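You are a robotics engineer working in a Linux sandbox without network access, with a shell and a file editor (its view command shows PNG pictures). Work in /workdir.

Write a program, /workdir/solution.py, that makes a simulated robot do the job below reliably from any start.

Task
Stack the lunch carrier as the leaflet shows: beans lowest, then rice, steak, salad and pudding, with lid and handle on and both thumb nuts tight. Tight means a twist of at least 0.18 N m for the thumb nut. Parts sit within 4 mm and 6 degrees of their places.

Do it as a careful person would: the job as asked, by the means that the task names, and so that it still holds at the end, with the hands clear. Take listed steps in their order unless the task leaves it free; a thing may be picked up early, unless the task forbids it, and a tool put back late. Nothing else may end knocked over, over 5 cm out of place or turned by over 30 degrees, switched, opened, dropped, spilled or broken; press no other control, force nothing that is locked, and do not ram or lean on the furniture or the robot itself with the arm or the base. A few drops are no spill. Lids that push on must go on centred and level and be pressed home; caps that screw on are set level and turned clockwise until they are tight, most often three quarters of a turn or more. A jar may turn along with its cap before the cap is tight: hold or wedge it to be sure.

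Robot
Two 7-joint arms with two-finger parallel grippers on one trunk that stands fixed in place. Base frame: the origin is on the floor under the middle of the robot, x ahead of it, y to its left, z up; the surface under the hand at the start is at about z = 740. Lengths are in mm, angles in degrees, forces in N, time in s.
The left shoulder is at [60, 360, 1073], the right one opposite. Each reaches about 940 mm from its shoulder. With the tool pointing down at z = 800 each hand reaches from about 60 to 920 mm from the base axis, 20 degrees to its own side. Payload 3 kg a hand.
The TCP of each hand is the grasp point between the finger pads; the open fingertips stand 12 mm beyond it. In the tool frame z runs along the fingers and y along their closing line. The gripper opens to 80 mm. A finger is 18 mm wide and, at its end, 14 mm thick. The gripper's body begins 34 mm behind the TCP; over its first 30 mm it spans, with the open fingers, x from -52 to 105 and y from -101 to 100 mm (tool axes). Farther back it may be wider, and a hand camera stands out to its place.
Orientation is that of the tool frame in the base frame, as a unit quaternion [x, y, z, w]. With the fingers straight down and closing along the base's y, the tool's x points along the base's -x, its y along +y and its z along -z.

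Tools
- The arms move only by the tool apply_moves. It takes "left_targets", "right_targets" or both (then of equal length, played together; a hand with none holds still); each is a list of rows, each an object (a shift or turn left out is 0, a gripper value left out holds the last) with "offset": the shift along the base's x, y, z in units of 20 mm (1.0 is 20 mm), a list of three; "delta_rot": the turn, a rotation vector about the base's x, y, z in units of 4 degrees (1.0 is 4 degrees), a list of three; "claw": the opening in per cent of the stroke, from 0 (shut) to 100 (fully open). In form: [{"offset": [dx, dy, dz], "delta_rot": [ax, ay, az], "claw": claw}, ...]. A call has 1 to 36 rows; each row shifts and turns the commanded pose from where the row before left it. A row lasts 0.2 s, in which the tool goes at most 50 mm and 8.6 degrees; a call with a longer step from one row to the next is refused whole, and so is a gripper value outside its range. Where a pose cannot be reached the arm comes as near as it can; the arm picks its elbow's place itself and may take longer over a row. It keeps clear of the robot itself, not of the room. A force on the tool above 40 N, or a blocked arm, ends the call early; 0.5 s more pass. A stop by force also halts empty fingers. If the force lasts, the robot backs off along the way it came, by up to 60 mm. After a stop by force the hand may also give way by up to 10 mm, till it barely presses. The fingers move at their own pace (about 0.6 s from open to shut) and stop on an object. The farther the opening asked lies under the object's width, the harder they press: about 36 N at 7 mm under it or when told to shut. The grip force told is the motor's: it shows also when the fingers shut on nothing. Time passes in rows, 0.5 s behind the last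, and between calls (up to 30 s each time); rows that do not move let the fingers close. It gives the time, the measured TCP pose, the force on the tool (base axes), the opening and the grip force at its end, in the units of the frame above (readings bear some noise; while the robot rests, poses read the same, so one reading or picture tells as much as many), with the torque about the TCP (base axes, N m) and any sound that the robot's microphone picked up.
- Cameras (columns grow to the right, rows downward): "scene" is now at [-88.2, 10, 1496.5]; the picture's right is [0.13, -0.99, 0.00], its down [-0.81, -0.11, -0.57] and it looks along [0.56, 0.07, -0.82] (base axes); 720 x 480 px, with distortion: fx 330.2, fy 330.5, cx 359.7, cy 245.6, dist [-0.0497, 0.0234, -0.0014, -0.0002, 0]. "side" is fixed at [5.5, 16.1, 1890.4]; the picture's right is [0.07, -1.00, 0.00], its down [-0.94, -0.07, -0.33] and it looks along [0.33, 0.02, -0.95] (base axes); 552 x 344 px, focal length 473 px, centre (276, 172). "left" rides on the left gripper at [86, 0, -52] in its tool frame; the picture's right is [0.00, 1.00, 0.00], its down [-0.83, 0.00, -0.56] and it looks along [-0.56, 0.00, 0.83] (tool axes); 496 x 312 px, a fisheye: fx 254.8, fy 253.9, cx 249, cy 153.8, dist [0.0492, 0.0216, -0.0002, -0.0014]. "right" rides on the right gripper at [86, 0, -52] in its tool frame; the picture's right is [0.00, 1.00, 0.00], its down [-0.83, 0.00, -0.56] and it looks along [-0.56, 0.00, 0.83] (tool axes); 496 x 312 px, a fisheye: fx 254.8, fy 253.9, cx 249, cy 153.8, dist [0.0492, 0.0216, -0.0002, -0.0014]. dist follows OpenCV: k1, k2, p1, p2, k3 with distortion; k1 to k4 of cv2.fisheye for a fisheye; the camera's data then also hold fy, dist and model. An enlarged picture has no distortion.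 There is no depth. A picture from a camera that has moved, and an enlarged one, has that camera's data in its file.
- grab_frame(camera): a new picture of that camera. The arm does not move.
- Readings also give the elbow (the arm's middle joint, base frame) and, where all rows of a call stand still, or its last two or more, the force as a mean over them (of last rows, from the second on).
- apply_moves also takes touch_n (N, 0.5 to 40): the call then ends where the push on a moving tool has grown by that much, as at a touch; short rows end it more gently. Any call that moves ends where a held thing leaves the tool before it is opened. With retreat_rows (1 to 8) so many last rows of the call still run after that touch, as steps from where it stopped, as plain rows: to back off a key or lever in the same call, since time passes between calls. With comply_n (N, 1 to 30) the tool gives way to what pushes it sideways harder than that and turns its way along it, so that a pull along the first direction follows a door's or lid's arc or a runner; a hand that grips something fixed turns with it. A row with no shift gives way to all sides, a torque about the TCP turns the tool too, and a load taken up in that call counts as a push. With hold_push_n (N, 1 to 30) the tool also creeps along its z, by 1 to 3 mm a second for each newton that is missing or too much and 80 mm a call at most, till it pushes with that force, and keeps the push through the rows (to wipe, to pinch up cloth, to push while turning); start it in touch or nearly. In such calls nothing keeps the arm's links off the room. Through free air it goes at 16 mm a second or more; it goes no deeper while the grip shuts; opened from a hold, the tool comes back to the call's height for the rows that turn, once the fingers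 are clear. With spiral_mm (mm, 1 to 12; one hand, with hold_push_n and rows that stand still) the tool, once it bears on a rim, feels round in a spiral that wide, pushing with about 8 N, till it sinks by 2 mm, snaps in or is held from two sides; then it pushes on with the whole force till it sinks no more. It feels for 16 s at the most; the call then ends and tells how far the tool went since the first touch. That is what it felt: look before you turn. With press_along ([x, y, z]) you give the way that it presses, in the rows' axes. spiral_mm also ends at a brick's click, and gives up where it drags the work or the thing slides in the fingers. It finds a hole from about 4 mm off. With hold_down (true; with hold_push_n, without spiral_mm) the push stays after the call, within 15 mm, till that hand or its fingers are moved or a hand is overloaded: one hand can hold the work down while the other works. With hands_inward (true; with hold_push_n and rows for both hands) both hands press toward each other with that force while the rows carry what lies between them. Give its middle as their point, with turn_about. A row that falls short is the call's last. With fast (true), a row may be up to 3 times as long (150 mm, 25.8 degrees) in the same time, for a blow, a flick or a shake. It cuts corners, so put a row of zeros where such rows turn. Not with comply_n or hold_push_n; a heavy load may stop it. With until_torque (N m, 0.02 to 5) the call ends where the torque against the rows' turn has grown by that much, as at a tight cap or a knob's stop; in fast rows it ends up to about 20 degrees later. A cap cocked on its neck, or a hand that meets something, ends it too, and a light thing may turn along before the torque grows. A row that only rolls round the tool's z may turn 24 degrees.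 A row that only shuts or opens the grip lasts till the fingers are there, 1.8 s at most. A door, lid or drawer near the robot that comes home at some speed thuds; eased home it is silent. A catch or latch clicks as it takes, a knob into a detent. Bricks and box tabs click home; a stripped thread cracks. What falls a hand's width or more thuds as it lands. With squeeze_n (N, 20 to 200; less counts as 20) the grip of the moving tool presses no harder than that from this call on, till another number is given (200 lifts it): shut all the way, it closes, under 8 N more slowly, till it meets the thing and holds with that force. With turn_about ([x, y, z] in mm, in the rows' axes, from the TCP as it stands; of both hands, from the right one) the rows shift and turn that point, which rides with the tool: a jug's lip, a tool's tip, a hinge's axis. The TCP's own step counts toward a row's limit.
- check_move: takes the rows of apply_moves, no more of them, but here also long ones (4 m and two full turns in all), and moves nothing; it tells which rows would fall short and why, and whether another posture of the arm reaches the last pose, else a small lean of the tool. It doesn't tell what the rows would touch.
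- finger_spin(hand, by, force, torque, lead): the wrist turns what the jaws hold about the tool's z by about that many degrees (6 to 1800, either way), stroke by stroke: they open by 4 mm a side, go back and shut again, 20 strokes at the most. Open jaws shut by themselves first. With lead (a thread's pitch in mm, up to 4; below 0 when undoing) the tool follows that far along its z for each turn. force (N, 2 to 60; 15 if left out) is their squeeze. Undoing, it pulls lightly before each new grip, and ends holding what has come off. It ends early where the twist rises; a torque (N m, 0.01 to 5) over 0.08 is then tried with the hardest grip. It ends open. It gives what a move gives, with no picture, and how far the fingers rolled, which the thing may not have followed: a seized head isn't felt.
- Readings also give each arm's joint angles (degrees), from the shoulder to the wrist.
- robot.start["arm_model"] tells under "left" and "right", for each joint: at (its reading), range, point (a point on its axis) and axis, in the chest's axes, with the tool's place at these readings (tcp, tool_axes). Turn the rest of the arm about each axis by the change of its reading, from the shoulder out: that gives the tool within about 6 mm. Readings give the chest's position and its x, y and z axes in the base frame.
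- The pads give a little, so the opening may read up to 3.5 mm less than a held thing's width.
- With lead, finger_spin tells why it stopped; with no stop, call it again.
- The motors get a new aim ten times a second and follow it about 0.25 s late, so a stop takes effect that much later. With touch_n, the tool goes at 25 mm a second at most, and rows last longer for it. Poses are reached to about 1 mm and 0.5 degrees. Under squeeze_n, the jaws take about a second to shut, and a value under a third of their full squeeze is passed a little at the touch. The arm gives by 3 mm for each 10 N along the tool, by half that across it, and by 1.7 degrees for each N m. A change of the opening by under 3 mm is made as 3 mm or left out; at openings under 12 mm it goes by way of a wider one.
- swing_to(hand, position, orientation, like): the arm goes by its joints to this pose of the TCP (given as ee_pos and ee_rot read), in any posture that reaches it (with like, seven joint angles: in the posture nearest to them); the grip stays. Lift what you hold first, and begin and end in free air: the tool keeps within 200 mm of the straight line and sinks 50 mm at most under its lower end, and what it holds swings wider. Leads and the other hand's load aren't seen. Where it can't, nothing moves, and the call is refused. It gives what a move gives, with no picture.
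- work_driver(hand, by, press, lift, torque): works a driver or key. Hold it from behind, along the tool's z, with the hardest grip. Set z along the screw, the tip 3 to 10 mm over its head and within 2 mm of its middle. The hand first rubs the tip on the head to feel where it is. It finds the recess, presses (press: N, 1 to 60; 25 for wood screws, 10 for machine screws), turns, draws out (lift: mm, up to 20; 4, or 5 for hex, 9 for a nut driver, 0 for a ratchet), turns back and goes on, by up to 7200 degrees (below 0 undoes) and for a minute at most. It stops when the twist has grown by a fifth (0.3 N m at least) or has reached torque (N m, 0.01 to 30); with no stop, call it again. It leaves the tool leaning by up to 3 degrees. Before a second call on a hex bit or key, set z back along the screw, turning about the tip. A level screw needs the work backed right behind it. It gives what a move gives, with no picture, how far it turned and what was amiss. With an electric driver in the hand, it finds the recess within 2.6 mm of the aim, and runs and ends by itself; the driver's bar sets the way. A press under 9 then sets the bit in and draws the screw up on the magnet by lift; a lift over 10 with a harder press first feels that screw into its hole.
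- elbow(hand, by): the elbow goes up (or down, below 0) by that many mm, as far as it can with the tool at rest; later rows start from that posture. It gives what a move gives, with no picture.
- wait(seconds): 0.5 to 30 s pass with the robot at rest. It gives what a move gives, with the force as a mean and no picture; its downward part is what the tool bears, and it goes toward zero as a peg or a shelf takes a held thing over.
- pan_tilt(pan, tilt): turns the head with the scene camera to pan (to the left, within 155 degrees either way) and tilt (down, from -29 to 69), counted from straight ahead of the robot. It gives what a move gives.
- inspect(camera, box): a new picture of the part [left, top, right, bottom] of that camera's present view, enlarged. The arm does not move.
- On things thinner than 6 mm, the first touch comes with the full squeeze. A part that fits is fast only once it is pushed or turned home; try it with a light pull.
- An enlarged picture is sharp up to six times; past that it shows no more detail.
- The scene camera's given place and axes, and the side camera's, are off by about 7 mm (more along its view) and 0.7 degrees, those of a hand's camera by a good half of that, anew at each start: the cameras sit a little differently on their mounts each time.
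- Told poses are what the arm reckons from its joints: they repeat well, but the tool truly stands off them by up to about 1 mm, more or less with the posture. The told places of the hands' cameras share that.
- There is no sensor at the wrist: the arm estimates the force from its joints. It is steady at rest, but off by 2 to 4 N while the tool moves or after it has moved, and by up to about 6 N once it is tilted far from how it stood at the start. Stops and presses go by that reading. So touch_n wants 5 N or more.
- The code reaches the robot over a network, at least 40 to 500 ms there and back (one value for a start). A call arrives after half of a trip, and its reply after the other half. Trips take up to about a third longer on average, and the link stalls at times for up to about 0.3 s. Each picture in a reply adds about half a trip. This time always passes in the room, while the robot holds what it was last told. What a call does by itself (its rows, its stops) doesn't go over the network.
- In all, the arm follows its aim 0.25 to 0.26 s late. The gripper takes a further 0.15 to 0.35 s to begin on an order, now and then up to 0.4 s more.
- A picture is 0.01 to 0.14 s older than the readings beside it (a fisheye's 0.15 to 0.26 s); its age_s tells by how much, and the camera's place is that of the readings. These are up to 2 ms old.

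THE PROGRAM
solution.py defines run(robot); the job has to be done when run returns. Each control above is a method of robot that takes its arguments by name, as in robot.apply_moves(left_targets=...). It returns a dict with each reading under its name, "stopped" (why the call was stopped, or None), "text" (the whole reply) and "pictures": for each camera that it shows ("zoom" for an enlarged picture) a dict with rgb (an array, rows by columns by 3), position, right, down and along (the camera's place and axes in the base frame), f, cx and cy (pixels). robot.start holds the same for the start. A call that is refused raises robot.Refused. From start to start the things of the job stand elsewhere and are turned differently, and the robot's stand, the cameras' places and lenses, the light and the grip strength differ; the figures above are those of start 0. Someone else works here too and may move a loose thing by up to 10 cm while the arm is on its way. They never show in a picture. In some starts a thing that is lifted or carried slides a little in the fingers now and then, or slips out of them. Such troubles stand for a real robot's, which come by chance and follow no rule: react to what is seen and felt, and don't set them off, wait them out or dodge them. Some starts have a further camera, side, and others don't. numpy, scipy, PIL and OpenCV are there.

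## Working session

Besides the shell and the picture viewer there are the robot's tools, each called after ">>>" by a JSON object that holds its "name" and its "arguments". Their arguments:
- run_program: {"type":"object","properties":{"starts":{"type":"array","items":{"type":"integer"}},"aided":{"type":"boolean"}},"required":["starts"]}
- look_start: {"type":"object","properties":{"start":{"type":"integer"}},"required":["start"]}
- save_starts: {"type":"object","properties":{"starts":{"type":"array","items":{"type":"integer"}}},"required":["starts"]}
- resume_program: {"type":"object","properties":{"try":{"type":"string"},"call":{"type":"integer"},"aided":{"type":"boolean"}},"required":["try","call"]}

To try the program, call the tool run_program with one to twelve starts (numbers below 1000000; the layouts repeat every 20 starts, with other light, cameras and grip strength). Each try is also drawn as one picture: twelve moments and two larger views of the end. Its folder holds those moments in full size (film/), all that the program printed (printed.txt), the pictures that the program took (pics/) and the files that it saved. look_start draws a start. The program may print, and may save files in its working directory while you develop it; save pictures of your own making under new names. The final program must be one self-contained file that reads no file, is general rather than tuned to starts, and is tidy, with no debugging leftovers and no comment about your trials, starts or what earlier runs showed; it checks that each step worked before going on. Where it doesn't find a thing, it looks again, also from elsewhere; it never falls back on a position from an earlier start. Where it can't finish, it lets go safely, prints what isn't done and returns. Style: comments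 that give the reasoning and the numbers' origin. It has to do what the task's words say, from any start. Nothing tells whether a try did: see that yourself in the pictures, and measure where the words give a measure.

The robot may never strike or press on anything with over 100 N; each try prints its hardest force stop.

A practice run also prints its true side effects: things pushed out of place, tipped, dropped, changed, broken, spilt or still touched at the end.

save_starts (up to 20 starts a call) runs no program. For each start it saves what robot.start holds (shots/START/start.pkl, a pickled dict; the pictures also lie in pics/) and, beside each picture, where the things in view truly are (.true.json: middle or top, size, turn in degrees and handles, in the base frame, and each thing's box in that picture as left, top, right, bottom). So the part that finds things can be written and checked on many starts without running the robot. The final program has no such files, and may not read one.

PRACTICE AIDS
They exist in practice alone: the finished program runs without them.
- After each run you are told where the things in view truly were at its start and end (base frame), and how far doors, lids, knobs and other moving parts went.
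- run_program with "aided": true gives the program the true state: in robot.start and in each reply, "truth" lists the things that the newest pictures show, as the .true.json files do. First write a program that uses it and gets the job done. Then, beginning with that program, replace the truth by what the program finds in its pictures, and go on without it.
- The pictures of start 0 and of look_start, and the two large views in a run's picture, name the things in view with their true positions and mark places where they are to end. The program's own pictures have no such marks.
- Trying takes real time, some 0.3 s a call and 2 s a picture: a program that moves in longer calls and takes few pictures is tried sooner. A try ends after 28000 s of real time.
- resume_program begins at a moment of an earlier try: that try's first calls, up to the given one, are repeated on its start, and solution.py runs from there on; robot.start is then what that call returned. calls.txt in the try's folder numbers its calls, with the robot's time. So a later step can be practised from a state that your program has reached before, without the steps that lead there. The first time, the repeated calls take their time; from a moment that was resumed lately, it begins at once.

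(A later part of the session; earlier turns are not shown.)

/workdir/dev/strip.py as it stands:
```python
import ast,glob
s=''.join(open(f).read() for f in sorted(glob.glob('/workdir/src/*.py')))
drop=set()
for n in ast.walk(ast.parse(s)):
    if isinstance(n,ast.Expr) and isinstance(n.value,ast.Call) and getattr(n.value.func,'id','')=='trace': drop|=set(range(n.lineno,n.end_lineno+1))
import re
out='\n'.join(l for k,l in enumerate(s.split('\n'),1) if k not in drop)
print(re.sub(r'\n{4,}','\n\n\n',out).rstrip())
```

```bash
cd /workdir && ls && ls src dev runs 2>/dev/null | head -150 && wc -l src/* && cat build.sh
```

```text
build.sh
dev
mont.py
pics
runs
shots
solution.py
src
src_v1
src_v2
src_v3
start0
dev:
c1.py
c2.py
ed.py
g1.py
g2.py
g3.py
geo.py
h1.py
h2.py
h3.py
h4.py
h5.py
ik0.py
lay.py
n1.py
n2.py
p0.py
p1.py
q1.py
rv.py
s0.py
s1.py
s2.py
s3.py
strip.py
sum.sh
sv.py
t0.py
trace.py
tw.py
tw2.py
v1.py
x0.py
x1.py
x_d1.py
x_d2.py
x_drop.py
x_nut.py

runs:
002_start3
003_start3
004_start3
005_start2
006_start2
007_start2
008_start8
009_start5
009_start9
010_start0
010_start1
010_start10
010_start2
010_start3
010_start4
010_start5
010_start6
010_start7
010_start8
011_start6
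012_start0
012_start1
012_start3
012_start8
013_start3
015_start18
015_start4
016_start10
016_start3
017_start10
017_start3
018_start10
019_start10
020_start10
021_start10
022_start14
022_start15
022_start5
023_start12
023_start15
023_start21
023_start22
023_start23
023_start24
023_start5
023_start8
024_start0
024_start16
024_start19
024_start9

src:
a_geom.py
b_shapes.py
c_fit.py
d_arm.py
e_scene.py
f_plan.py
g_job.py
  100 src/a_geom.py
  284 src/b_shapes.py
  317 src/c_fit.py
  278 src/d_arm.py
  210 src/e_scene.py
  178 src/f_plan.py
  445 src/g_job.py
 1812 total
#!/bin/sh
# ./build.sh            final program (trace calls stripped)
# ./build.sh dev [STATE.pkl] [EXTRA.py]   with tracing, optionally resumed from a checkpoint
cd /workdir
if [ "$1" = dev ]; then
  cat src/*.py dev/trace.py > solution.py; shift
  for f in "$@"; do case $f in
    *.pkl) python3 -c "import base64,sys;print('import base64;STATE=pickle.loads(base64.b64decode(%r))'%base64.b64encode(open('$f','rb').read()))" >> solution.py;;
    *) cat $f >> solution.py;; esac; done
else
  python3 dev/strip.py > solution.py
fi
python3 -m pyflakes solution.py 2>/dev/null; python3 -c "import solution"
```

```bash
cd /workdir && cat src/a_geom.py src/b_shapes.py
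```

```text
import collections
import itertools
import math

import cv2
import numpy as np
from scipy import ndimage
from scipy.spatial.transform import Rotation

# --------------------------------------------------------------------------------------------
# Poses: 4 x 4 matrices, in mm and degrees
# --------------------------------------------------------------------------------------------

UP = np.array([0.0, 0.0, 1.0])


def rigid(position=(0, 0, 0), turn=(0, 0, 0)):
    """The pose at a position, turned by a rotation vector."""
    pose = np.eye(4)
    pose[:3, :3] = cv2.Rodrigues(np.radians(np.asarray(turn, float)))[0]
    pose[:3, 3] = position
    return pose


def upright(x, y, z, yaw):
    return rigid((x, y, z), (0, 0, yaw))


def pointing_down(x, y, z, yaw):
    """A tool pose with the fingers straight down and the tool's x along the heading yaw."""
    return upright(x, y, z, yaw) @ rigid(turn=(180, 0, 0))


def shifted(pose, step):
    return rigid(step) @ pose


def raised(pose, z):
    return shifted(pose, (0, 0, z - pose[2, 3]))


def turned(pose, angle):
    """The pose turned about the vertical through its own origin."""
    return upright(*pose[:3, 3], angle) @ shifted(pose, -pose[:3, 3])


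def turns_of(pose, angles):
    return [turned(pose, angle) for angle in angles]


def apply(pose, points):
    return np.asarray(points, float) @ pose[:3, :3].T + pose[:3, 3]


def placed(poses, points):
    """The points, carried by each of many poses: poses by points by 3."""
    return np.einsum("...ij,bj->...bi", poses[..., :3, :3], points) + poses[..., None, :3, 3]


def inverse(pose):
    return np.linalg.inv(pose)


def yaw_of(pose):
    return math.degrees(math.atan2(pose[1, 0], pose[0, 0]))


def tilt_of(pose):
    """The angle between a pose's z and the upright."""
    return math.degrees(math.acos(np.clip(pose[2, 2], -1, 1)))


def lean_of(tool):
    """The angle by which the fingers are off pointing straight down."""
    return 180 - tilt_of(tool)


def wrap(angle, period=360.0):
    return (angle + period / 2) % period - period / 2


def unit(vectors):
    return vectors / np.maximum(np.linalg.norm(vectors, axis=-1, keepdims=True), 1e-9)


def dot(a, b):
    return np.sum(a * b, axis=-1)


def step_between(a, b):
    """Shift and rotation vector, in the base's axes, that lead from pose a to pose b."""
    turn = Rotation.from_matrix(b[:3, :3] @ a[:3, :3].T).as_rotvec(degrees=True)
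    return b[:3, 3] - a[:3, 3], turn


def apart(a, b):
    """The distance between two poses on the table's plane."""
    return float(np.linalg.norm(a[:2, 3] - b[:2, 3]))




# --------------------------------------------------------------------------------------------
# The carrier's parts, as measured in enlarged pictures. Each has its origin in the middle of
# its underside, z up and its holes along x.
# --------------------------------------------------------------------------------------------

ROD = 70.0       # from the carrier's middle to each rod, and so to each hole
TIP = 244.0      # height of the rods' tips

# sense: +1 if the tone rises toward the right of the edge's run, -1 if it falls, 0 if either.
Edge = collections.namedtuple("Edge", "name points sense")
Solid = collections.namedtuple("Solid", "low high is_round")
# The tool's pose in the part's frame, the part's width there, and the opening to come with.
Grip = collections.namedtuple("Grip", "pose width opening")
WIDE = (0, 10, -10, 20, -20, 30, -30)    # leans for grips that need not thread the part


def ring(x, z, radius, start=0, end=360, count=40):
    angles = np.radians(np.linspace(start, end, count, endpoint=False))
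    return np.stack([x + radius * np.cos(angles), radius * np.sin(angles), z + 0 * angles], 1)


def arc(name, *args, **keywords):
    return Edge(name, ring(*args, **keywords), 0)


def line(name, start, end, count):
    return Edge(name, np.linspace(start, end, count), 0)


def bearing(eye, x=0.0):
    return math.degrees(math.atan2(eye[1], eye[0] - x))


def flanks(name, x, radius, low, high, eye, count):
    """The two outlines of an upright cylinder, as the eye sees it."""
    half = math.degrees(math.acos(min(1.0, radius / max(math.hypot(eye[0] - x, eye[1]), 1e-6))))
    feet = ring(x, low, radius, bearing(eye, x) - half, bearing(eye, x) + 3 * half, 2)
    return [line(name, foot, foot + (high - low) * UP, count) for foot in feet]


def ears(z, hole, sweep):
    """The two holes and, over sweep degrees, the outlines of the ears round them."""
    return [edge for x, out in ((ROD, 0), (-ROD, 180)) for edge in (
        arc("hole", x, z, hole, count=24),
        arc("ear", x, z, 11, out - sweep / 2, out + sweep / 2, count=36))]


def drum(x, radius, low, high):
    return Solid(np.array([x - radius, -radius, low]), np.array([x + radius, radius, high]), True)


def block(low, high):
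    return Solid(np.array(low, float), np.array(high, float), False)


def pinch(seat, width, opening, leans=(0, 10, -10)):
    """Grips at the pose seat: the fingers come down its z and close along its y, either way round.

    They also lean about the closing line; 10 degrees move the wrist by 36 mm, for things at the
    ends of the arms' reach. A fingertip's corner then goes no deeper than the upright tip.
    """
    return [Grip(seat @ pointing_down(0, 0, 12 * math.cos(a) + 9 * abs(math.sin(a)) - 12, yaw)
                 @ rigid(turn=(0, lean, 0)), width, opening)
            for yaw in (0, 180) for lean, a in zip(leans, np.radians(leans))]


def all_round(grips, angles):
    """The grips, turned about the part's z by each of the angles."""
    return [grip._replace(pose=upright(0, 0, 0, a) @ grip.pose) for a in angles for grip in grips]


def rings(*circles):
    return np.vstack([ring(x, z, radius, count=16 if radius > 12 else 8) for x, z, radius in circles])


def bosses(*heights):
    return [(x, z, 11) for x in (ROD, -ROD) for z in heights]


class Shape:
    solids = []             # lie just inside the part: what it hides from view
    bulk = []               # lie just outside it: what the arm keeps clear of
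    hull = None             # points on its outside: what it rests on and bumps with
    grips = []              # the grips by which it is threaded onto the rods
    holds = []              # the grips by which it is moved on the table, however it lies
    core = 55.0             # nothing else can lie within this distance of its middle
    yaws = range(0, 180, 4)         # the turns in which it looks different
    rough_yaws, step = [0], 6.0     # the turns and the grid that do to notice it on the table
    holes = [(ROD, 0, 0), (-ROD, 0, 0)]    # where the rods enter it
    behind_hand = True      # whether the camera's own hand can hide it

    def edges(self, eye):
        """The outlines that it shows to an eye at this place in its own frame."""
        raise NotImplementedError

    def patches(self, eye):
        """(points, tint) for surfaces of a telling colour; TopView explains the tints."""
        return []


class Pan(Shape):
    solids = [drum(0, 52.6, 0, 39)]
    bulk = [drum(0, 56, 0, 42), block((-81, -11, 0), (81, 11, 34))]
    # A pan is wider than the jaws, so it is pinched by its wall, midway between the ears.
    # The fingertips then stay 3 mm above the food.
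    grips = all_round(pinch(rigid((0, 54, 40)), 4.3, 20), (0, 180))
    # Also elsewhere on the wall; on its side, across foot and rim; upside down, by an ear.
    holds = (all_round(pinch(rigid((0, 54, 40)), 4.3, 20, WIDE), (0, 25, 50, 130, 155, 180, 205, 230, 310, 335))
             + all_round(pinch(rigid((0, 44, 21), (-90, 0, 0)), 42, 70, [0]), range(0, 360, 15))
             + all_round(pinch(rigid((68, 0, 27), (180, 0, 0)), 22, 44, WIDE), (0, 180)))
    hull = rings((0, 0, 51), (0, 42, 55), *bosses(30, 34))
    holes = [(ROD, 0, 30), (-ROD, 0, 30)]

    def __init__(self, food, wall):
        self.food, self.wall = food, wall

    def edges(self, eye):
        # The rim is a dark wire, 1.2 mm in radius: it shows one edge to either side.
        wire = ring(0, 41.1, 54.0, count=120)
        side = 1.2 * unit(np.cross(np.cross(UP, wire), eye - wire))
        return [Edge("rim", wire + side, 1), Edge("rim", wire - side, -1)] + ears(34, 4.0, 240)

    def patches(self, eye):
        food = np.vstack([ring(0, 26, r, count=r // 2) for r in (10, 24)])
        wall = ring(0, 14, 53, bearing(eye) - 45, bearing(eye) + 45, 12)
        from_above = math.hypot(*eye[:2]) < 0.3 * eye[2]
        return [(food, self.food)] + ([] if from_above else [(wall, self.wall)])


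class Lid(Shape):
    solids = [drum(0, 14.5, 0, 21), drum(0, 55, 0, 8)] + [drum(x, 10.3, 0, 23) for x in (ROD, -ROD)]
    bulk = [drum(0, 56, 0, 12), block((-81, -16, 0), (81, 16, 24))]
    # By the knob, the fingertips 2.5 mm above the dome; both bosses are then in the camera's view.
    grips = pinch(rigid((0, 0, 26)), 30.8, 50)
    # By the knob any way round; upside down, by a boss.
    holds = (all_round(pinch(rigid((0, 0, 26)), 30.8, 50, WIDE), range(0, 180, 30))
             + all_round(pinch(rigid((ROD, 0, 6), (180, 0, 0)), 22, 44, WIDE), (0, 180)))
    hull = rings((0, 0, 50), (0, 9, 56), (0, 24, 15), *bosses(0, 24))

    def edges(self, eye):
        near = bearing(eye)
        return ([arc("disc", 0, 9, 56, count=100), arc("knob", 0, 22, 15.8, near + 100, near + 260)]
                + flanks("knob", 0, 15.8, 17, 22, eye, 6) + ears(24, 3.9, 360))

    def patches(self, eye):
        return [(ring(0, 22, 8, count=12), (-0.06, -0.09, -0.85))]


class Handle(Shape):
    solids = [block((-30, -5, 30), (30, 5, 41)), block((-64, -10.3, 0), (64, 10.3, 5))] + [
        block((x - 1.5, -7, 7), (x + 1.5, 7, 43)) for x in (29.5, -29.5)]
    bulk = [block((-81, -11, 0), (81, 11, 6)), block((-32, -9, 0), (32, 9, 44))]
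    # Across its two posts: the camera then sees it broadside, with both holes.
    grips = pinch(upright(0, 0, 34, 90), 62, 80)
    # Also by the wood; on its side, across the posts again; upside down, by its plate.
    holds = (pinch(upright(0, 0, 34, 90), 62, 80, WIDE) + pinch(rigid((0, 0, 35.5)), 15, 36, WIDE)
             + all_round(pinch(rigid((0, 7, 34), (-90, 0, 0)) @ rigid(turn=(0, 0, 90)), 62, 80, WIDE), (0, 180))
             + pinch(rigid((0, 0, 3), (180, 0, 0)), 22, 44, [0]))
    hull = np.vstack([rings(*bosses(0, 6)), list(itertools.product((-31, 31), (-8, 8), (6, 43.5)))])
    core, rough_yaws, step = 11.0, range(0, 180, 10), 5.0

    def edges(self, eye):
        # The wooden grip is a level cylinder, 7.7 mm in radius, with its axis 35.5 mm up.
        toward = math.atan2(eye[2] - 35.5, eye[1])
        half = math.acos(7.7 / math.hypot(eye[2] - 35.5, eye[1]))
        wood = [(7.7 * math.cos(a), 35.5 + 7.7 * math.sin(a)) for a in (toward + half, toward - half)]
        # The shiny posts show several edges side by side, which would only mislead a fit.
        return ([line("wood", (-25, y, z), (25, y, z), 30) for y, z in wood]
                + [line("plate", (-60, y, 5.8), (60, y, 5.8), 50) for y in (11, -11)]
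                + ears(5.8, 3.9, 200))

    def patches(self, eye):
        return [(np.linspace((-20, 0, 35.5), (20, 0, 35.5), 12), (0.33, 0.26, -0.15))]


class Nut(Shape):
    solids = [drum(0, 12.5, 0, 12)]
    bulk = [drum(0, 14, 0, 14)]
    core, yaws, step = 11.0, [0], 2.5
    grips = all_round(pinch(rigid((0, 0, 15)), 26.5, 42), range(0, 180, 30))
    holds = (all_round(pinch(rigid((0, 0, 15)), 26.5, 42, WIDE), range(0, 180, 30))
             + all_round(pinch(rigid((1.5, 0, 7), (0, 90, 0)), 26.5, 42, WIDE), range(0, 360, 15)))
    hull = rings((0, 0, 13.5), (0, 14, 13.5))
    holes = [(0, 0, 0)]

    def edges(self, eye):
        # The knurl has 24 teeth, 0.3 mm either way of this radius; odd counts sample them evenly.
        near = bearing(eye)
        return [arc("hole", 0, 14, 3.25, count=30), arc("knurl", 0, 13, 13.5, near + 120, near + 240, 61),
                *(arc("knurl", 0, z, 13.5, near - 45, near + 45, 47) for z in (13, 4.25)),
                *flanks("knurl", 0, 13.75, 5, 12, eye, 12)]

    def patches(self, eye):
        return [(ring(0, 14, 9, count=12), (0.24, 1.22, -0.42))]


class Plate(Shape):
    """The foot of the frame."""
    solids = [drum(0, 59, 0, 6)]
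    bulk = [drum(0, 60, 0, 7), block((-81, -11, 0), (81, 11, 7))]

    def edges(self, eye):
        return [arc("plate", 0, 7, 60, start, start + 156, 60) for start in (12, 192)]

    def patches(self, eye):
        return [(ring(0, 7, 35, count=12), (-0.08, 0.03, 0.15))]


class Tips(Shape):
    """The threaded ends of the rods, down to the height low."""

    def __init__(self, places=(ROD, -ROD), low=TIP - 23):
        self.places, self.low = places, low

    def edges(self, eye):
        return [edge for x in self.places for edge in
                [arc("tip", x, TIP, 2, count=24)] + flanks("rod", x, 3, self.low, TIP - 3, eye, 20)]


class Stack(Shape):
    """The frame with what is on it so far; of that, only the top part is looked for."""
    # The empty frame is light enough to lift by one rod, with the jaws bearing its moment.
    holds = all_round(pinch(upright(ROD, 0, TIP - 8, 90), 6, 24), (0, 180))
    hull = rings((0, 0, 60), *bosses(0))
    rough_yaws = range(0, 180, 10)

    def __init__(self, layers=((Plate(), np.zeros(3)),)):
        """layers: (shape, place) of the foot and of each part on it."""
        self.layers = list(layers)
        # The lid hides the pans, as each pan hides those under it; handle and nuts hide little.
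        cover = max(k for k, (shape, _) in enumerate(layers) if shape.core == Shape.core)
        self.shown = self.layers[cover:]
        self.solids = [Solid(s.low + place, s.high + place, s.is_round)
                       for shape, place in self.shown for s in shape.solids]
        self.bulk = [Solid(s.low + place * (1, 1, 0), s.high + place, s.is_round)
                     for shape, place in self.layers[:1] + self.shown for s in shape.bulk]
        self.height = max(s.high[2] for s in self.bulk if s.high[0] > ROD > s.low[0] + ROD)
        self.bulk += [drum(x, 3, 0, TIP) for x in (ROD, -ROD)]
        self.rods = Tips(low=self.height + 3)

    def edges(self, eye):
        # The nuts are left out, since their height changes as they are turned.
        return self.rods.edges(eye) + [e._replace(points=e.points + place) for shape, place in self.shown
                                       if not isinstance(shape, Nut) for e in shape.edges(eye - place)]

    def patches(self, eye):
        shape, place = self.shown[0]
        return [(points + place, tint) for points, tint in shape.patches(eye - place)]


class Leaflet(Shape):
    """A white board, 420 by 300 mm, that faces the robot and leans back by 28 degrees."""
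    bulk = [block((x, -210, 0), (193, 210, z)) for x, z in ((0, 70), (35, 135), (70, 200), (105, 265))]
    core, yaws, rough_yaws, step = 0.0, range(-30, 31), range(-28, 29, 4), 8.0

    def edges(self, eye):
        return [line("foot", (0, -205, 2), (0, 205, 2), 80)] + [
            line("side", (5, y, 10), (106, y, 200), 40) for y in (210, -210)]

    def patches(self, eye):
        return [(np.linspace((15, -190, 28), (15, 190, 28), 15), (-0.02, -0.09, 0.63))]


class Fingers(Shape):
    """In the tool's frame: each finger's end, and the seams between its dark pad and its body."""
    behind_hand = False

    def __init__(self, opening):
        self.half = opening / 2

    def edges(self, eye):
        lines = [((9.3, 4, 9.9), (9.3, 12.5, 9.9), 0), ((9.3, 9, 9), (9.3, 9, -4), -1),
                 ((8, 7.2, -5.9), (-8, 7.2, -5.9), -1)]
        return [Edge("finger", (np.linspace(start, end, 14) + (0, self.half, 0)) * (1, side, 1), side * sense)
                for side in (1, -1) for start, end, sense in lines]


def hand_solids(opening):
    """In the tool's frame: the fingers and the gripper's body, which block the camera's view."""
    half = opening / 2
    return [block((-11, half, -40), (11, half + 26, 13)), block((-11, -half - 26, -40), (11, -half, 13)),
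            block((-25, -100, -90), (22, 100, -35))]
```

```bash
cd /workdir && cat src/c_fit.py
```

```text
# --------------------------------------------------------------------------------------------
# Fitting edge models to pictures
# --------------------------------------------------------------------------------------------

FULL_EDGE = 0.12     # a step in log brightness that is surely an edge
FAINT_EDGE = 0.025   # a step no larger than the table's speckle gives along a line


def camera_pose(picture):
    """The told pose of a picture's camera: x to the right, y down, z along the view."""
    pose = np.eye(4)
    u, _, vt = np.linalg.svd(np.stack([picture[k] for k in ("right", "down", "along")], 1))
    pose[:3, :3], pose[:3, 3] = u @ vt, picture["position"]
    return pose


class View:
    """An enlarged, hence undistorted, picture. mount corrects the camera's told pose."""

    def __init__(self, picture, mount=np.eye(4), tool=None, opening=0.0):
        self.told = camera_pose(picture)
        self.pose = self.told @ mount
        self.tool, self.opening = tool, opening
        self.f = float(picture["f"])
        # The told centre counts from the picture's corner, the arrays from a pixel's middle.
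        self.centre = np.array([picture["cx"], picture["cy"]], np.float32) - 0.5
        self.rgb = picture["rgb"].astype(np.float32)
        self.size = np.array(self.rgb.shape[1::-1])
        # On a log scale an edge counts by its ratio of brightness, whatever the exposure;
        # the added 20 levels keep the grain in dark places from counting.
        self.tone = cv2.GaussianBlur(np.log(self.rgb + 20), (0, 0), 0.8)
        self.fields = {}

    def grain(self, blur):
        """Edge directions, as (cos, sin) of twice their angle, seen at a blur in pixels.

        A clean edge gives length 1; speckle and food, with edges every way, give about 0.
        Returns the field and the factor by which it is smaller than the picture.
        """
        level = max(0, round(2 * math.log2(blur)))
        if level not in self.fields:
            shrink = 2 ** (level / 2)
            small = cv2.resize(self.tone, None, fx=1 / shrink, fy=1 / shrink,
                               interpolation=cv2.INTER_AREA)
            gx, gy = (cv2.Sobel(small, cv2.CV_32F, *d, scale=0.25) for d in ((1, 0), (0, 1)))
            tensor = np.stack([gx * gx - gy * gy, 2 * gx * gy, gx * gx + gy * gy], 2).mean(3)
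            tensor = cv2.GaussianBlur(tensor, (0, 0), 0.7)
            self.fields[level] = tensor[..., :2] / (tensor[..., 2:] + (FULL_EDGE / 2) ** 2), shrink
        return self.fields[level]

    def project(self, seen):
        """Pixels of points given in the camera's own frame."""
        return self.f * seen[..., :2] / np.maximum(seen[..., 2:], 1.0) + self.centre

    def pixels(self, points):
        return self.project(apply(inverse(self.pose), points))

    def swept(self, points, shifts):
        """Pixels of the points at each of many shifts: shifts by points by 2."""
        into = inverse(self.pose)
        return self.project(apply(into, points).astype(np.float32)[None]
                            + (shifts @ into[:3, :3].T).astype(np.float32)[:, None])

    def discord(self, shape, pose, shifts):
        """How far the colours speak against the shape at each shift; close up, edges suffice."""
        return 0.0

    def covers(self, pixels, margin=2):
        return np.all((pixels >= margin) & (pixels <= self.size - 1 - margin), axis=-1)

    def behind_hand(self, points):
        """Which of the points the camera's own fingers or gripper hide."""
        if self.tool is None:
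            return np.zeros(len(points), bool)
        into_tool = inverse(self.tool)
        return hidden(apply(into_tool, points), apply(into_tool, self.pose[:3, 3]),
                      hand_solids(self.opening))


def sample(image, pixels, border=cv2.BORDER_REPLICATE):
    pixels = np.asarray(pixels, np.float32)
    return cv2.remap(image, pixels[..., 0], pixels[..., 1], cv2.INTER_LINEAR, borderMode=border)


def hidden(points, eye, solids):
    """Which points one of the solids hides from the eye."""
    ray = eye - points
    ray[np.abs(ray) < 1e-6] = 1e-6
    out = np.zeros(len(points), bool)
    for low, high, is_round in solids:
        near, far = np.sort([(low - points) / ray, (high - points) / ray], axis=0)
        if is_round:
            off, flat = points[:, :2] - np.add(low, high)[:2] / 2, ray[:, :2]
            a, b = dot(flat, flat), dot(off, flat)
            root = np.sqrt(np.maximum(b * b - a * (dot(off, off) - (high[0] - low[0]) ** 2 / 4), 0))
            near[:, 0], far[:, 0] = (-b - root) / a, (-b + root) / a
        out |= np.maximum(near.max(1), 0) < np.minimum(far.min(1), 1)
    return out


class Probes:
    """The visible points of a shape's edges in one view, with their normals in the picture."""

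    def __init__(self, shape, view, pose, screens=()):
        """screens: further (shape, pose) that may stand in the line of sight."""
        eye = apply(inverse(pose), view.pose[:3, 3])
        edges = shape.edges(eye)
        counts = [len(e.points) for e in edges]
        points = np.vstack([e.points for e in edges])
        tangents = np.vstack([np.gradient(e.points, axis=0) for e in edges])
        world = apply(pose, points)
        pixels = view.pixels(world)
        along = unit(view.pixels(apply(pose, points + 0.01 * tangents)) - pixels)
        depth = apply(inverse(view.pose), world)[:, 2]
        keep = view.covers(pixels, 4) & (depth > 20) & ~hidden(points, eye, shape.solids)
        if shape.behind_hand:
            keep &= ~view.behind_hand(world)
        for other, place in screens:
            into = inverse(place)
            keep &= ~hidden(apply(into, world), apply(into, view.pose[:3, 3]), other.solids)
        self.view, self.keep = view, keep
        self.points, self.pixels, self.along = points[keep], pixels[keep], along[keep]
        # With rows growing downward this normal points to the right of the edge's run.
        self.normal = np.stack([-self.along[:, 1], self.along[:, 0]], 1)
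        self.scale = view.f / depth[keep]
        self.edge = np.repeat(np.arange(len(edges)), counts)[keep]
        self.sense = np.repeat([e.sense for e in edges], counts)[keep]
        self.name = np.repeat([e.name for e in edges], counts)[keep]

    def contrast(self, offsets):
        """The step in tone across each probe at these offsets (pixels) along its normal.

        Neighbours on an edge are averaged first: that cancels the table's speckle, not the edge.
        """
        grid = self.pixels[:, None] + offsets[None, :, None] * self.normal[:, None]
        step = (sample(self.view.tone, grid + self.normal[:, None])
                - sample(self.view.tone, grid - self.normal[:, None]))
        index = np.flatnonzero(self.keep)
        total, count = step.copy(), np.ones(len(step))
        for k in (1, 2):
            joined = (index[k:] - index[:-k] == k) & (self.edge[k:] == self.edge[:-k])
            total[k:] += step[:-k] * joined[:, None, None]
            total[:-k] += step[k:] * joined[:, None, None]
            count[k:] += joined
            count[:-k] += joined
        step = total / count[:, None, None]
        strength = np.sqrt(np.mean(step ** 2, axis=2))
        return np.where(step.sum(2) * self.sense[:, None] < 0, 0.0, strength)

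    def search(self, reach):
        """Find each probe's edge within reach (mm) of where it is expected."""
        self.reach = np.clip(reach * self.scale, 2.0, 60.0)
        if not len(self.points):
            self.shift = self.weight = np.zeros(0)
            return self
        width = int(self.reach.max()) + 1
        offsets = np.arange(-width, width + 1.0)
        c = self.contrast(offsets)
        peak = (c[:, 1:-1] >= c[:, :-2]) & (c[:, 1:-1] > c[:, 2:])
        away = offsets[None, 1:-1] / self.reach[:, None]
        merit = peak * np.sqrt(c[:, 1:-1]) * np.exp(-0.7 * away ** 2) * (np.abs(away) <= 1)
        rows, best = np.arange(len(c)), merit.argmax(1) + 1
        before, at, after = c[rows, best - 1], c[rows, best], c[rows, best + 1]
        self.shift = offsets[best] + 0.5 * (after - before) / np.maximum(
            2 * at - before - after, 1e-6) * (merit.max(1) > 0)
        self.weight = np.clip(at / FULL_EDGE, 0, 1) * (at > FAINT_EDGE) * (merit.max(1) > 0)
        return self

    def misses(self, seen_from):
        """Pixels by which the edges found lie off the shape, at this pose in the camera's frame."""
        pixels = self.view.project(apply(seen_from, self.points))
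        return dot(pixels - self.pixels, self.normal) - self.shift

    def hits(self):
        """Which probes have an edge within a pixel and a quarter, or 0.25 mm if that is more."""
        return (self.weight > 0) & (np.abs(self.shift) < np.maximum(1.25, 0.25 * self.scale))


def grid(step, *halves):
    """Shifts on a grid, up to each half either way along x, y and z."""
    spans = [np.arange(-round(half / step), round(half / step) + 1) * step for half in halves]
    return np.stack(np.meshgrid(*spans, indexing="ij"), -1)


def scan(shape, views, poses, step, half, rise=0.0, screens=()):
    """Matches of a shape at these poses, each shifted by up to half sideways and by rise upright.

    Returns the peaks as (score, pose), best first. The score is 1 if every edge is there,
    and about 0 by chance.
    """
    cells = grid(step, half, half, rise)
    shifts = cells.reshape(-1, 3)
    scores = np.zeros((len(poses), len(shifts)))
    for score, pose in zip(scores, poses):
        count = 0
        for view in views:
            probes = Probes(shape, view, pose, screens)
            if not len(probes.points):
                continue
            some = slice(None, None, math.ceil(len(probes.points) / 120))
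            field, shrink = view.grain(0.7 * step * np.median(probes.scale))
            pixels = view.swept(apply(pose, probes.points[some]), shifts)
            found = sample(field, (pixels + 0.5) / shrink - 0.5, cv2.BORDER_CONSTANT)
            nx, ny = probes.normal[some].T
            score += found[..., 0] @ (nx * nx - ny * ny) + found[..., 1] @ (2 * nx * ny)
            count += len(nx)
        score[:] = score / max(count, 20) - views[0].discord(shape, pose, shifts)
    best = scores.max(0)
    peaks = np.flatnonzero(best == ndimage.maximum_filter(best.reshape(cells.shape[:3]), 7).ravel())
    return [(float(best[k]), shifted(poses[scores[:, k].argmax()], shifts[k]))
            for k in peaks[np.argsort(-best[peaks])][:5]]


def adjust(probes, seen_from, x, sigma):
    """Least squares for the unknowns x, each held to zero within its sigma.

    seen_from(x) gives, for each set of probes, the shape's pose in the camera's frame.
    """
    def misses(values):
        return np.concatenate([p.misses(t) for p, t in zip(probes, seen_from(values))])

    weight = np.concatenate([p.weight for p in probes])
    reach = np.concatenate([p.reach for p in probes])
    x, free = x.copy(), np.flatnonzero(sigma)
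    now = misses(x)
    slope = np.stack([(misses(x + 0.01 * np.eye(len(x))[k]) - now) / 0.01 for k in free], 1)
    prior, step = sigma[free] ** -2.0, np.zeros(len(free))
    for share in (0.6, 0.4, 0.25, 0.25, 0.25):
        # Cauchy weights drop the probes that took a neighbouring edge. Neighbours share their
        # pixels, so about five probes count as one measurement good to a pixel.
        w = 0.2 * weight / (1 + ((now + slope @ step) / np.maximum(share * reach, 0.6)) ** 2)
        step = -np.linalg.solve(slope.T @ (w[:, None] * slope) + np.diag(prior),
                                slope.T @ (w * now) + prior * x[free])
    x[free] += step
    return x


class Fit:
    """A shape's pose, refined in one or more views from a guess.

    sigma says how far the guess may be off along and about the axes of the pivot, a pose
    that is the shape's own unless given.
    """

    def __init__(self, shape, views, guess, sigma, reaches, screens=(), pivot=None):
        x, sigma = np.zeros(6), np.array(sigma, float)
        cameras = [inverse(v.pose) for v in views]
        pivot = guess if pivot is None else pivot
        offset = inverse(pivot) @ guess

        def pose(values):
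            return pivot @ rigid(values[:3], values[3:]) @ offset

        def probes(reach):
            return [Probes(shape, v, pose(x), screens).search(reach) for v in views]

        for reach in reaches:
            x = adjust(probes(reach), lambda values: [c @ pose(values) for c in cameras], x, sigma)
        final = probes(reaches[-1])
        self.pose = pose(x)
        self.hits = np.concatenate([p.hits() for p in final])
        self.names = np.concatenate([p.name for p in final])

    def share(self, *names):
        """The share of the visible edges (with these names) that the pictures confirm."""
        chosen = np.isin(self.names, names) if names else np.ones(len(self.hits), bool)
        return float(self.hits[chosen].sum() / max(chosen.sum(), 8))




class TopView(View):
    """One camera's enlarged pictures, joined as if it looked straight down at the table.

    A tint is a colour against the table's: the logs of red to green, of green to blue and of
    brightness. The light and the camera's colour cast drop out of it.
    """
    FAR, NEAR, SIDE = 1350, 150, 1000    # bounds on the table's plane; a pixel is 1 mm there

    def __init__(self, views, table):
        eye = views[0].pose[:3, 3]
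        size = (2 * self.SIDE, self.FAR - self.NEAR)
        picture = dict(position=eye, right=(0, -1, 0), down=(-1, 0, 0), along=(0, 0, -1),
                       f=eye[2] - table, cx=self.SIDE - eye[1], cy=self.FAR - eye[0])
        corners = np.array([(x, y, table) for x in (self.FAR, self.NEAR) for y in (self.SIDE, -self.SIDE)])
        in_top = np.float32([(-0.5, -0.5), (size[0] - 0.5, -0.5), (-0.5, size[1] - 0.5), np.add(size, -0.5)])
        total = np.zeros((size[1], size[0], 4), np.float32)
        for view in views:
            seen = apply(inverse(view.pose), corners)
            warp = cv2.getPerspectiveTransform(
                np.float32(view.f * seen[:, :2] / seen[:, 2:] + view.centre), in_top)
            total += cv2.warpPerspective(np.dstack([view.rgb, np.ones_like(view.rgb[..., 0])]), warp, size)
        shown = total[..., 3] > 0.5
        rgb = total[..., :3] / np.maximum(total[..., 3:], 0.5)
        middle = np.s_[self.FAR - 750:self.FAR - 250:5, self.SIDE - 550:self.SIDE + 550:5]
        table_colour = np.median(rgb[middle][shown[middle]], axis=0)
        rgb[~shown] = table_colour
        super().__init__(dict(picture, rgb=rgb))
        self.table = table
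        r, g, b = cv2.split(np.log((cv2.blur(rgb, (3, 3)) + 5) / (table_colour + 5)))
        self.tints = np.dstack([r - g, g - b, (r + g + b) / 3])

    def discord(self, shape, pose, shifts):
        total = 0.0
        for points, tint in shape.patches(apply(inverse(pose), self.pose[:3, 3])):
            found = np.median(sample(self.tints, self.swept(apply(pose, points), shifts)), axis=1)
            # Shade and gloss change the brightness most, and any tint by about 0.2.
            total += np.maximum(np.linalg.norm((found - tint) * (1, 1, 0.5), axis=1) - 0.2, 0)
        return total

    def find(self, shape):
        """Likely places of a shape on the table, as (score, pose)."""
        rough = [peak for x in range(300, 1000, 200) for y in range(-600, 601, 200) for peak in
                 scan(shape, [self], turns_of(upright(x, y, self.table, 0), shape.rough_yaws), shape.step, 100)]
        rough.sort(key=lambda peak: -peak[0])
        return [scan(shape, [self], turns_of(upright(*pose[:3, 3], 0), shape.yaws), shape.step / 2.5,
                     3 * shape.step)[0] for _, pose in rough[:6]]
```

```bash
cd /workdir && cat src/d_arm.py
```

```text
# --------------------------------------------------------------------------------------------
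# The arms
# --------------------------------------------------------------------------------------------

# Link lengths, read off arm_model: upper arm, the elbow's jog off both axes, forearm, the
# wrist's offset from the tool's axis, and from there to the TCP.
UPPER, JOG, FORE, WRIST, HAND = 316.0, 82.5, 384.0, 88.0, 207.0
# From shoulder to wrist: 5 degrees short of the elbow's stop, and 10 mm short of full stretch.
SPAN = (242.0, 710.0)
# The told place of a hand's camera in the tool's frame.
LENS = rigid((86.4, 0, -51.9), (0, -34.2, 0)) @ rigid(turn=(0, 0, 90))
# Balls (x, y, z, radius) in the tool's frame that cover the gripper, its camera and the wrist.
HAND_BALLS = np.array(
    [(0, y, -66, 32) for y in range(-72, 73, 24)] + [(0, y, -48, 14) for y in (-88, 88)]
    + [(85, 0, -56, 22), (55, 0, -70, 24), (-30, 0, -60, 22), (-64, 0, -125, 24)]
    + [(0, 0, z, 47) for z in range(-130, -271, -35)], float)
# Balls (back from the wrist, toward the robot's middle, radius) that cover the forearm.
FOREARM_BALLS = np.array([(0, 0, 55), (0, 70, 55), (70, 75, 45), (140, 55, 50), (200, 10, 60),
                          (260, 0, 62), (320, 0, 62)], float)


class Setback(Exception):
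    """A step went wrong, in a way that a new look and a new try may mend."""


class Slip(Setback):
    """The held part has left the fingers."""


class Link:
    """The robot's controls, with its newest readings."""

    def __init__(self, robot):
        self.robot, self.readings = robot, dict(robot.start)

    def call(self, control, **arguments):
        try:
            reply = getattr(self.robot, control)(**arguments)
        except self.robot.Refused as refusal:
            raise Setback(f"{control} was refused: {refusal}") from refusal
        self.readings.update(reply)
        return reply

    def zoom(self, camera, box):
        return self.call("inspect", camera=camera, box=[int(b) for b in box])["pictures"]["zoom"]


def gap(points, obstacles):
    """How far points lie outside the nearest of the obstacles, each a (shape, pose); 0 inside."""
    least = np.full(np.shape(points)[:-1], np.inf)
    for shape, pose in obstacles:
        local = apply(inverse(pose), points)
        for low, high, is_round in shape.bulk:
            outside = np.maximum(np.maximum(low - local, local - high), 0)
            if is_round:
                radial = np.linalg.norm(local[..., :2] - (low + high)[:2] / 2, axis=-1)
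                outside[..., 0], outside[..., 1] = np.maximum(radial - high[1], 0), 0
            least = np.minimum(least, np.linalg.norm(outside, axis=-1))
    return least


def tightness(margin, ample):
    """0 where a margin is ample, rising to 1 as it runs out, and inf beyond."""
    return np.where(margin < 0, np.inf, np.clip(1 - margin / ample, 0, 1) ** 2)


def hand_height(poses):
    """The height of the gripper's lowest point, fingers apart."""
    return (placed(poses, HAND_BALLS[:, :3])[..., 2] - HAND_BALLS[:, 3]).min(-1)


class Arm:
    """One arm, always kept in the upright plane through its shoulder and its hand.

    Left to itself the elbow drifts, as the hand turns, into postures that sweep the forearm
    over the table. So the arm travels by swings to known postures, and rows serve only for
    upright lines and short shifts, which keep the posture.
    """

    def __init__(self, link, name):
        self.link, self.name = link, name
        self.side = 1 if name == "left" else -1
        model = link.readings["arm_model"][name]
        self.shoulder = np.add(link.readings["chest position"], model["point"][0])
        self.ranges = np.array(model["range"])
        self.fisheye = link.robot.start["pictures"][name]
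        self.mount = np.eye(4)    # the camera's true pose, in the frame of its told one
        self.trim = np.eye(4)     # the tool's pose by the last picture, in that of its told one
        self.held = None          # the pose of the held part in the tool's frame
        self.load = None          # the (thing, grip) that it holds, or held last

    def read(self, what):
        return self.link.readings[f"{self.name}_{what}"]

    @property
    def told(self):
        return rigid(self.read("ee_pos"), Rotation.from_quat(self.read("ee_rot")).as_rotvec(degrees=True))

    @property
    def pose(self):
        return self.told @ self.trim

    # ---- Postures ----

    def posture(self, poses):
        """For tool poses: the joint angles, the wrist's place and the forearm's direction."""
        flange = poses[..., :3, 3] - HAND * poses[..., :3, 2] - self.shoulder
        out = unit(flange * (1, 1, 0))
        pitch = np.arctan2(dot(poses[..., :3, 2], out), -poses[..., 2, 2])
        ahead = dot(flange, out) - WRIST * np.cos(pitch)
        above = flange[..., 2] - WRIST * np.sin(pitch)
        span, upper, fore = np.hypot(ahead, above), math.hypot(UPPER, JOG), math.hypot(FORE, JOG)

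        def corner(side, opposite):
            return np.arccos(np.clip((side ** 2 + span ** 2 - opposite ** 2) / (2 * side * span), -1, 1))

        rise = np.arctan2(above, ahead)
        upper_rise = rise + corner(upper, fore) + math.atan2(JOG, UPPER)
        fore_rise = rise - corner(fore, upper) - math.atan2(JOG, FORE)
        heading = np.arctan2(out[..., 1], out[..., 0])
        onward = np.cos(pitch)[..., None] * out + np.sin(pitch)[..., None] * UP
        roll = self.side * np.arctan2(dot(poses[..., :3, 0], np.cross(UP, out)), dot(poses[..., :3, 0], onward)) - np.pi
        joints = np.degrees(np.stack(
            [-self.side * heading, np.pi / 2 - upper_rise, 0 * span, upper_rise - fore_rise,
             0 * span, fore_rise + np.pi / 2 - pitch, roll], -1))
        middle = self.ranges.mean(1)
        wrist = self.shoulder + ahead[..., None] * out + above[..., None] * UP
        forearm = np.cos(fore_rise)[..., None] * out + np.sin(fore_rise)[..., None] * UP
        return middle + wrap(joints - middle), wrist, forearm

    def within_reach(self, pose):
        """The pose, moved toward or away from the shoulder as far as the arm's span demands."""
        off = self.posture(pose)[1] - self.shoulder
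        ahead = math.hypot(*off[:2])
        least, most = (math.sqrt(max(s ** 2 - off[2] ** 2, 0)) for s in (SPAN[0] + 3, SPAN[1] - 3))
        # With the wrist under 170 mm ahead of the shoulder, the hand would meet the upper arm.
        return shifted(pose, (np.clip(ahead, max(least, 170), most) - ahead) * unit(off * (1, 1, 0)))

    def strain(self, poses, obstacles, opening=None):
        """What speaks against each tool pose: 0 if nothing, up to 1 for each tight spot, or inf.

        obstacles are (shape, pose). The fingers count only if their opening is given.
        """
        joints, wrist, forearm = self.posture(poses)
        span = np.linalg.norm(wrist - self.shoulder, axis=-1)
        slack = np.minimum(joints - self.ranges[:, 0], self.ranges[:, 1] - joints).min(-1)
        balls = HAND_BALLS if opening is None else np.vstack([HAND_BALLS] + [
            [(0, y * (opening / 2 + 7), 2, 9), (0, y * (opening / 2 + 12), -20, 13)] for y in (1, -1)])
        inward = -self.side * unit(np.cross(UP, (wrist - self.shoulder)))
        centres = np.concatenate([placed(poses, balls[:, :3]), wrist[:, None]
                                  - FOREARM_BALLS[:, :1] * forearm[:, None]
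                                  + FOREARM_BALLS[:, 1:2] * inward[:, None]], 1)
        # The hand may lean out of the arm's plane by 30 degrees. The elbow makes up for that
        # in a way of its own, which moves the forearm by up to 75 mm.
        sideways = np.abs(dot(poses[:, :3, 2], inward))
        room = gap(centres, obstacles) - np.append(balls[:, 3], FOREARM_BALLS[:, 2])
        room[:, len(balls):] -= 150 * sideways[:, None]
        # The robot itself keeps a hand about 250 mm from the other arm's shoulder.
        across = np.linalg.norm(poses[:, :2, 3] - self.shoulder[:2] * (1, -1), axis=-1)
        return (tightness(room.min(1), 30) + tightness(slack - 3, 20) + tightness(span - SPAN[0], 40)
                + tightness(SPAN[1] - span, 50) + tightness(across - 250, 120) + tightness(0.55 - sideways, 0.4))

    # ---- Moves ----

    def command(self, control, may_stop=False, **arguments):
        stopped = self.link.call(control, **arguments)["stopped"]
        if self.held is not None and (self.read("grip_width") < 2 or "left the tool" in (stopped or "")):
            thing = self.load[0]
            thing.pose, self.held = self.pose @ self.held, None
            raise Slip(f"the {thing.name} slipped out of the fingers")
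        if stopped and not may_stop:
            raise Setback(f"the {self.name} arm was stopped: {stopped}")
        return bool(stopped)

    def rows(self, rows, may_stop=False, **options):
        """Play rows, in calls of 36 at the most. Returns whether they were stopped."""
        return any(self.command("apply_moves", may_stop, **{f"{self.name}_targets": rows[k:k + 36]}, **options)
                   for k in range(0, len(rows), 36))

    def glide(self, target, step=30.0, touch=None, bend=False):
        """Go straight to a pose, step mm a row; with bend, keep within reach on the way.

        With touch (N) the move ends where it meets something, and returns whether it did.
        """
        start = self.pose
        shift, turn = step_between(start, target)
        count = math.ceil(max(np.linalg.norm(shift) / step, np.linalg.norm(turn) / 6, 1))
        way = [rigid(start[:3, 3] + t * shift, t * turn) @ shifted(start, -start[:3, 3])
               for t in np.arange(1, count + 1) / count]
        way = [start] + [self.within_reach(pose) if bend else pose for pose in way]
        steps = [step_between(a, b) for a, b in zip(way, way[1:])]
        # The last row stands still, so that a fisheye's late picture shows the hand at rest.
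        rows = [dict(offset=(s / 20).tolist(), delta_rot=(t / 4).tolist()) for s, t in steps] + [{}]
        return self.rows(rows, True, touch_n=touch) if touch else self.rows(rows)

    def rise(self, z):
        if self.pose[2, 3] < z - 5:
            self.glide(raised(self.pose, z), bend=True)

    def arc(self, start, end, count):
        """The poses along a swing, in so many steps: heading, reach, height, roll and lean change evenly."""
        def plumb(pose):
            """The pose with the tool upright and the wrist's roll unchanged, that roll, and the lean."""
            joints = self.posture(pose)[0]
            level = pointing_down(*pose[:3, 3], self.side * (joints[6] + 180 - joints[0]))
            return -self.side * joints[0], self.side * joints[6], step_between(np.eye(4), inverse(level) @ pose)[1]

        def polar(pose):
            out = pose[:3, 3] - self.shoulder
            heading, roll, lean = plumb(pose)
            return np.array([math.degrees(math.atan2(out[1], out[0])), math.hypot(*out[:2]), pose[2, 3],
                             heading + roll + 180, *lean])

        return np.array([pointing_down(*apply(upright(*self.shoulder[:2], z, heading), (reach, 0, 0)), yaw)
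                         @ rigid(turn=lean)
                         for heading, reach, z, yaw, *lean in np.linspace(polar(start), polar(end), count + 1)])

    def swing(self, target):
        """Swing to a pose, in free air. Between such postures the tool stays upright."""
        target = self.within_reach(target)
        near, far = (math.hypot(*(pose[:3, 3] - self.shoulder)[:2]) for pose in (self.pose, target))
        # A swing sags as the elbow opens or the hand leans; in legs of 150 mm and 25 degrees that is under 10 mm.
        legs = max(abs(far - near) / 150, abs(lean_of(target) - lean_of(self.pose)) / 25, 1)
        for leg in self.arc(self.pose, target, math.ceil(legs))[1:]:
            self.swing_straight(self.within_reach(leg))

    def swing_straight(self, pose):
        self.command("swing_to", hand=self.name, position=pose[:3, 3].tolist(),
                     orientation=Rotation.from_matrix(pose[:3, :3]).as_quat().tolist(),
                     like=self.posture(pose)[0].tolist())

    def around(self, heading, reach, z, roll=180):
        """A pose at a reach from the shoulder, heading degrees out to this arm's own side."""
        place = apply(upright(*self.shoulder[:2], z, self.side * heading), (reach, 0, 0))
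        return pointing_down(*place, self.side * (heading + roll))

    def claw(self, opening):
        """Set the fingers' opening, in mm of their 80 mm stroke."""
        self.rows([{"claw": opening / 0.8}])

    def roll(self, angle, step):
        """Rows that turn the tool about its own z, by step degrees a row at the most."""
        count = math.ceil(abs(angle) / step)
        return [{"delta_rot": (self.told[:3, 2] * angle / count / 4).tolist()}] * count

    # ---- Pictures ----

    def view(self, box):
        picture = self.link.zoom(self.name, box)
        # The camera's told pose follows the tool more truly than the told TCP does.
        tool = camera_pose(picture) @ inverse(LENS)
        self.trim = inverse(self.told) @ tool
        return View(picture, self.mount, tool, self.read("grip_width"))

    def pixels(self, points):
        """Where points lie in the fisheye's own picture."""
        seen = apply(inverse(self.pose @ LENS @ self.mount), points)
        angle = np.minimum(np.arctan2(np.hypot(*seen[:, :2].T), seen[:, 2]), 1.3)
        lens = self.fisheye
        radius = angle * np.polyval([*lens["dist"][::-1], 1], angle ** 2)
        return unit(seen[:, :2]) * radius[:, None] * (lens["f"], lens["fy"]) + (lens["cx"], lens["cy"])

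    def look(self, points, margin):
        """An enlarged picture of the points, with a margin (mm) round them."""
        pixels = self.pixels(np.vstack([points + margin * k * axis for axis in np.eye(3)[:2] for k in (1, -1)]))
        size = np.array(self.fisheye["rgb"].shape[1::-1])
        low, high = np.clip([pixels.min(0), pixels.max(0)], 0, size)
        # Boxes under 110 px are enlarged over 4.5 times, which only blurs the edges.
        half = np.maximum(high - low, 110) / 2
        middle = np.clip((low + high) / 2, half, size - half)
        return self.view([*(middle - half), *(middle + half)])

    def outline(self, shape, pose):
        """The points of a shape's edges, in the base frame."""
        eye = apply(inverse(pose) @ self.pose, LENS[:3, 3])
        return apply(pose, np.vstack([edge.points for edge in shape.edges(eye)]))
```

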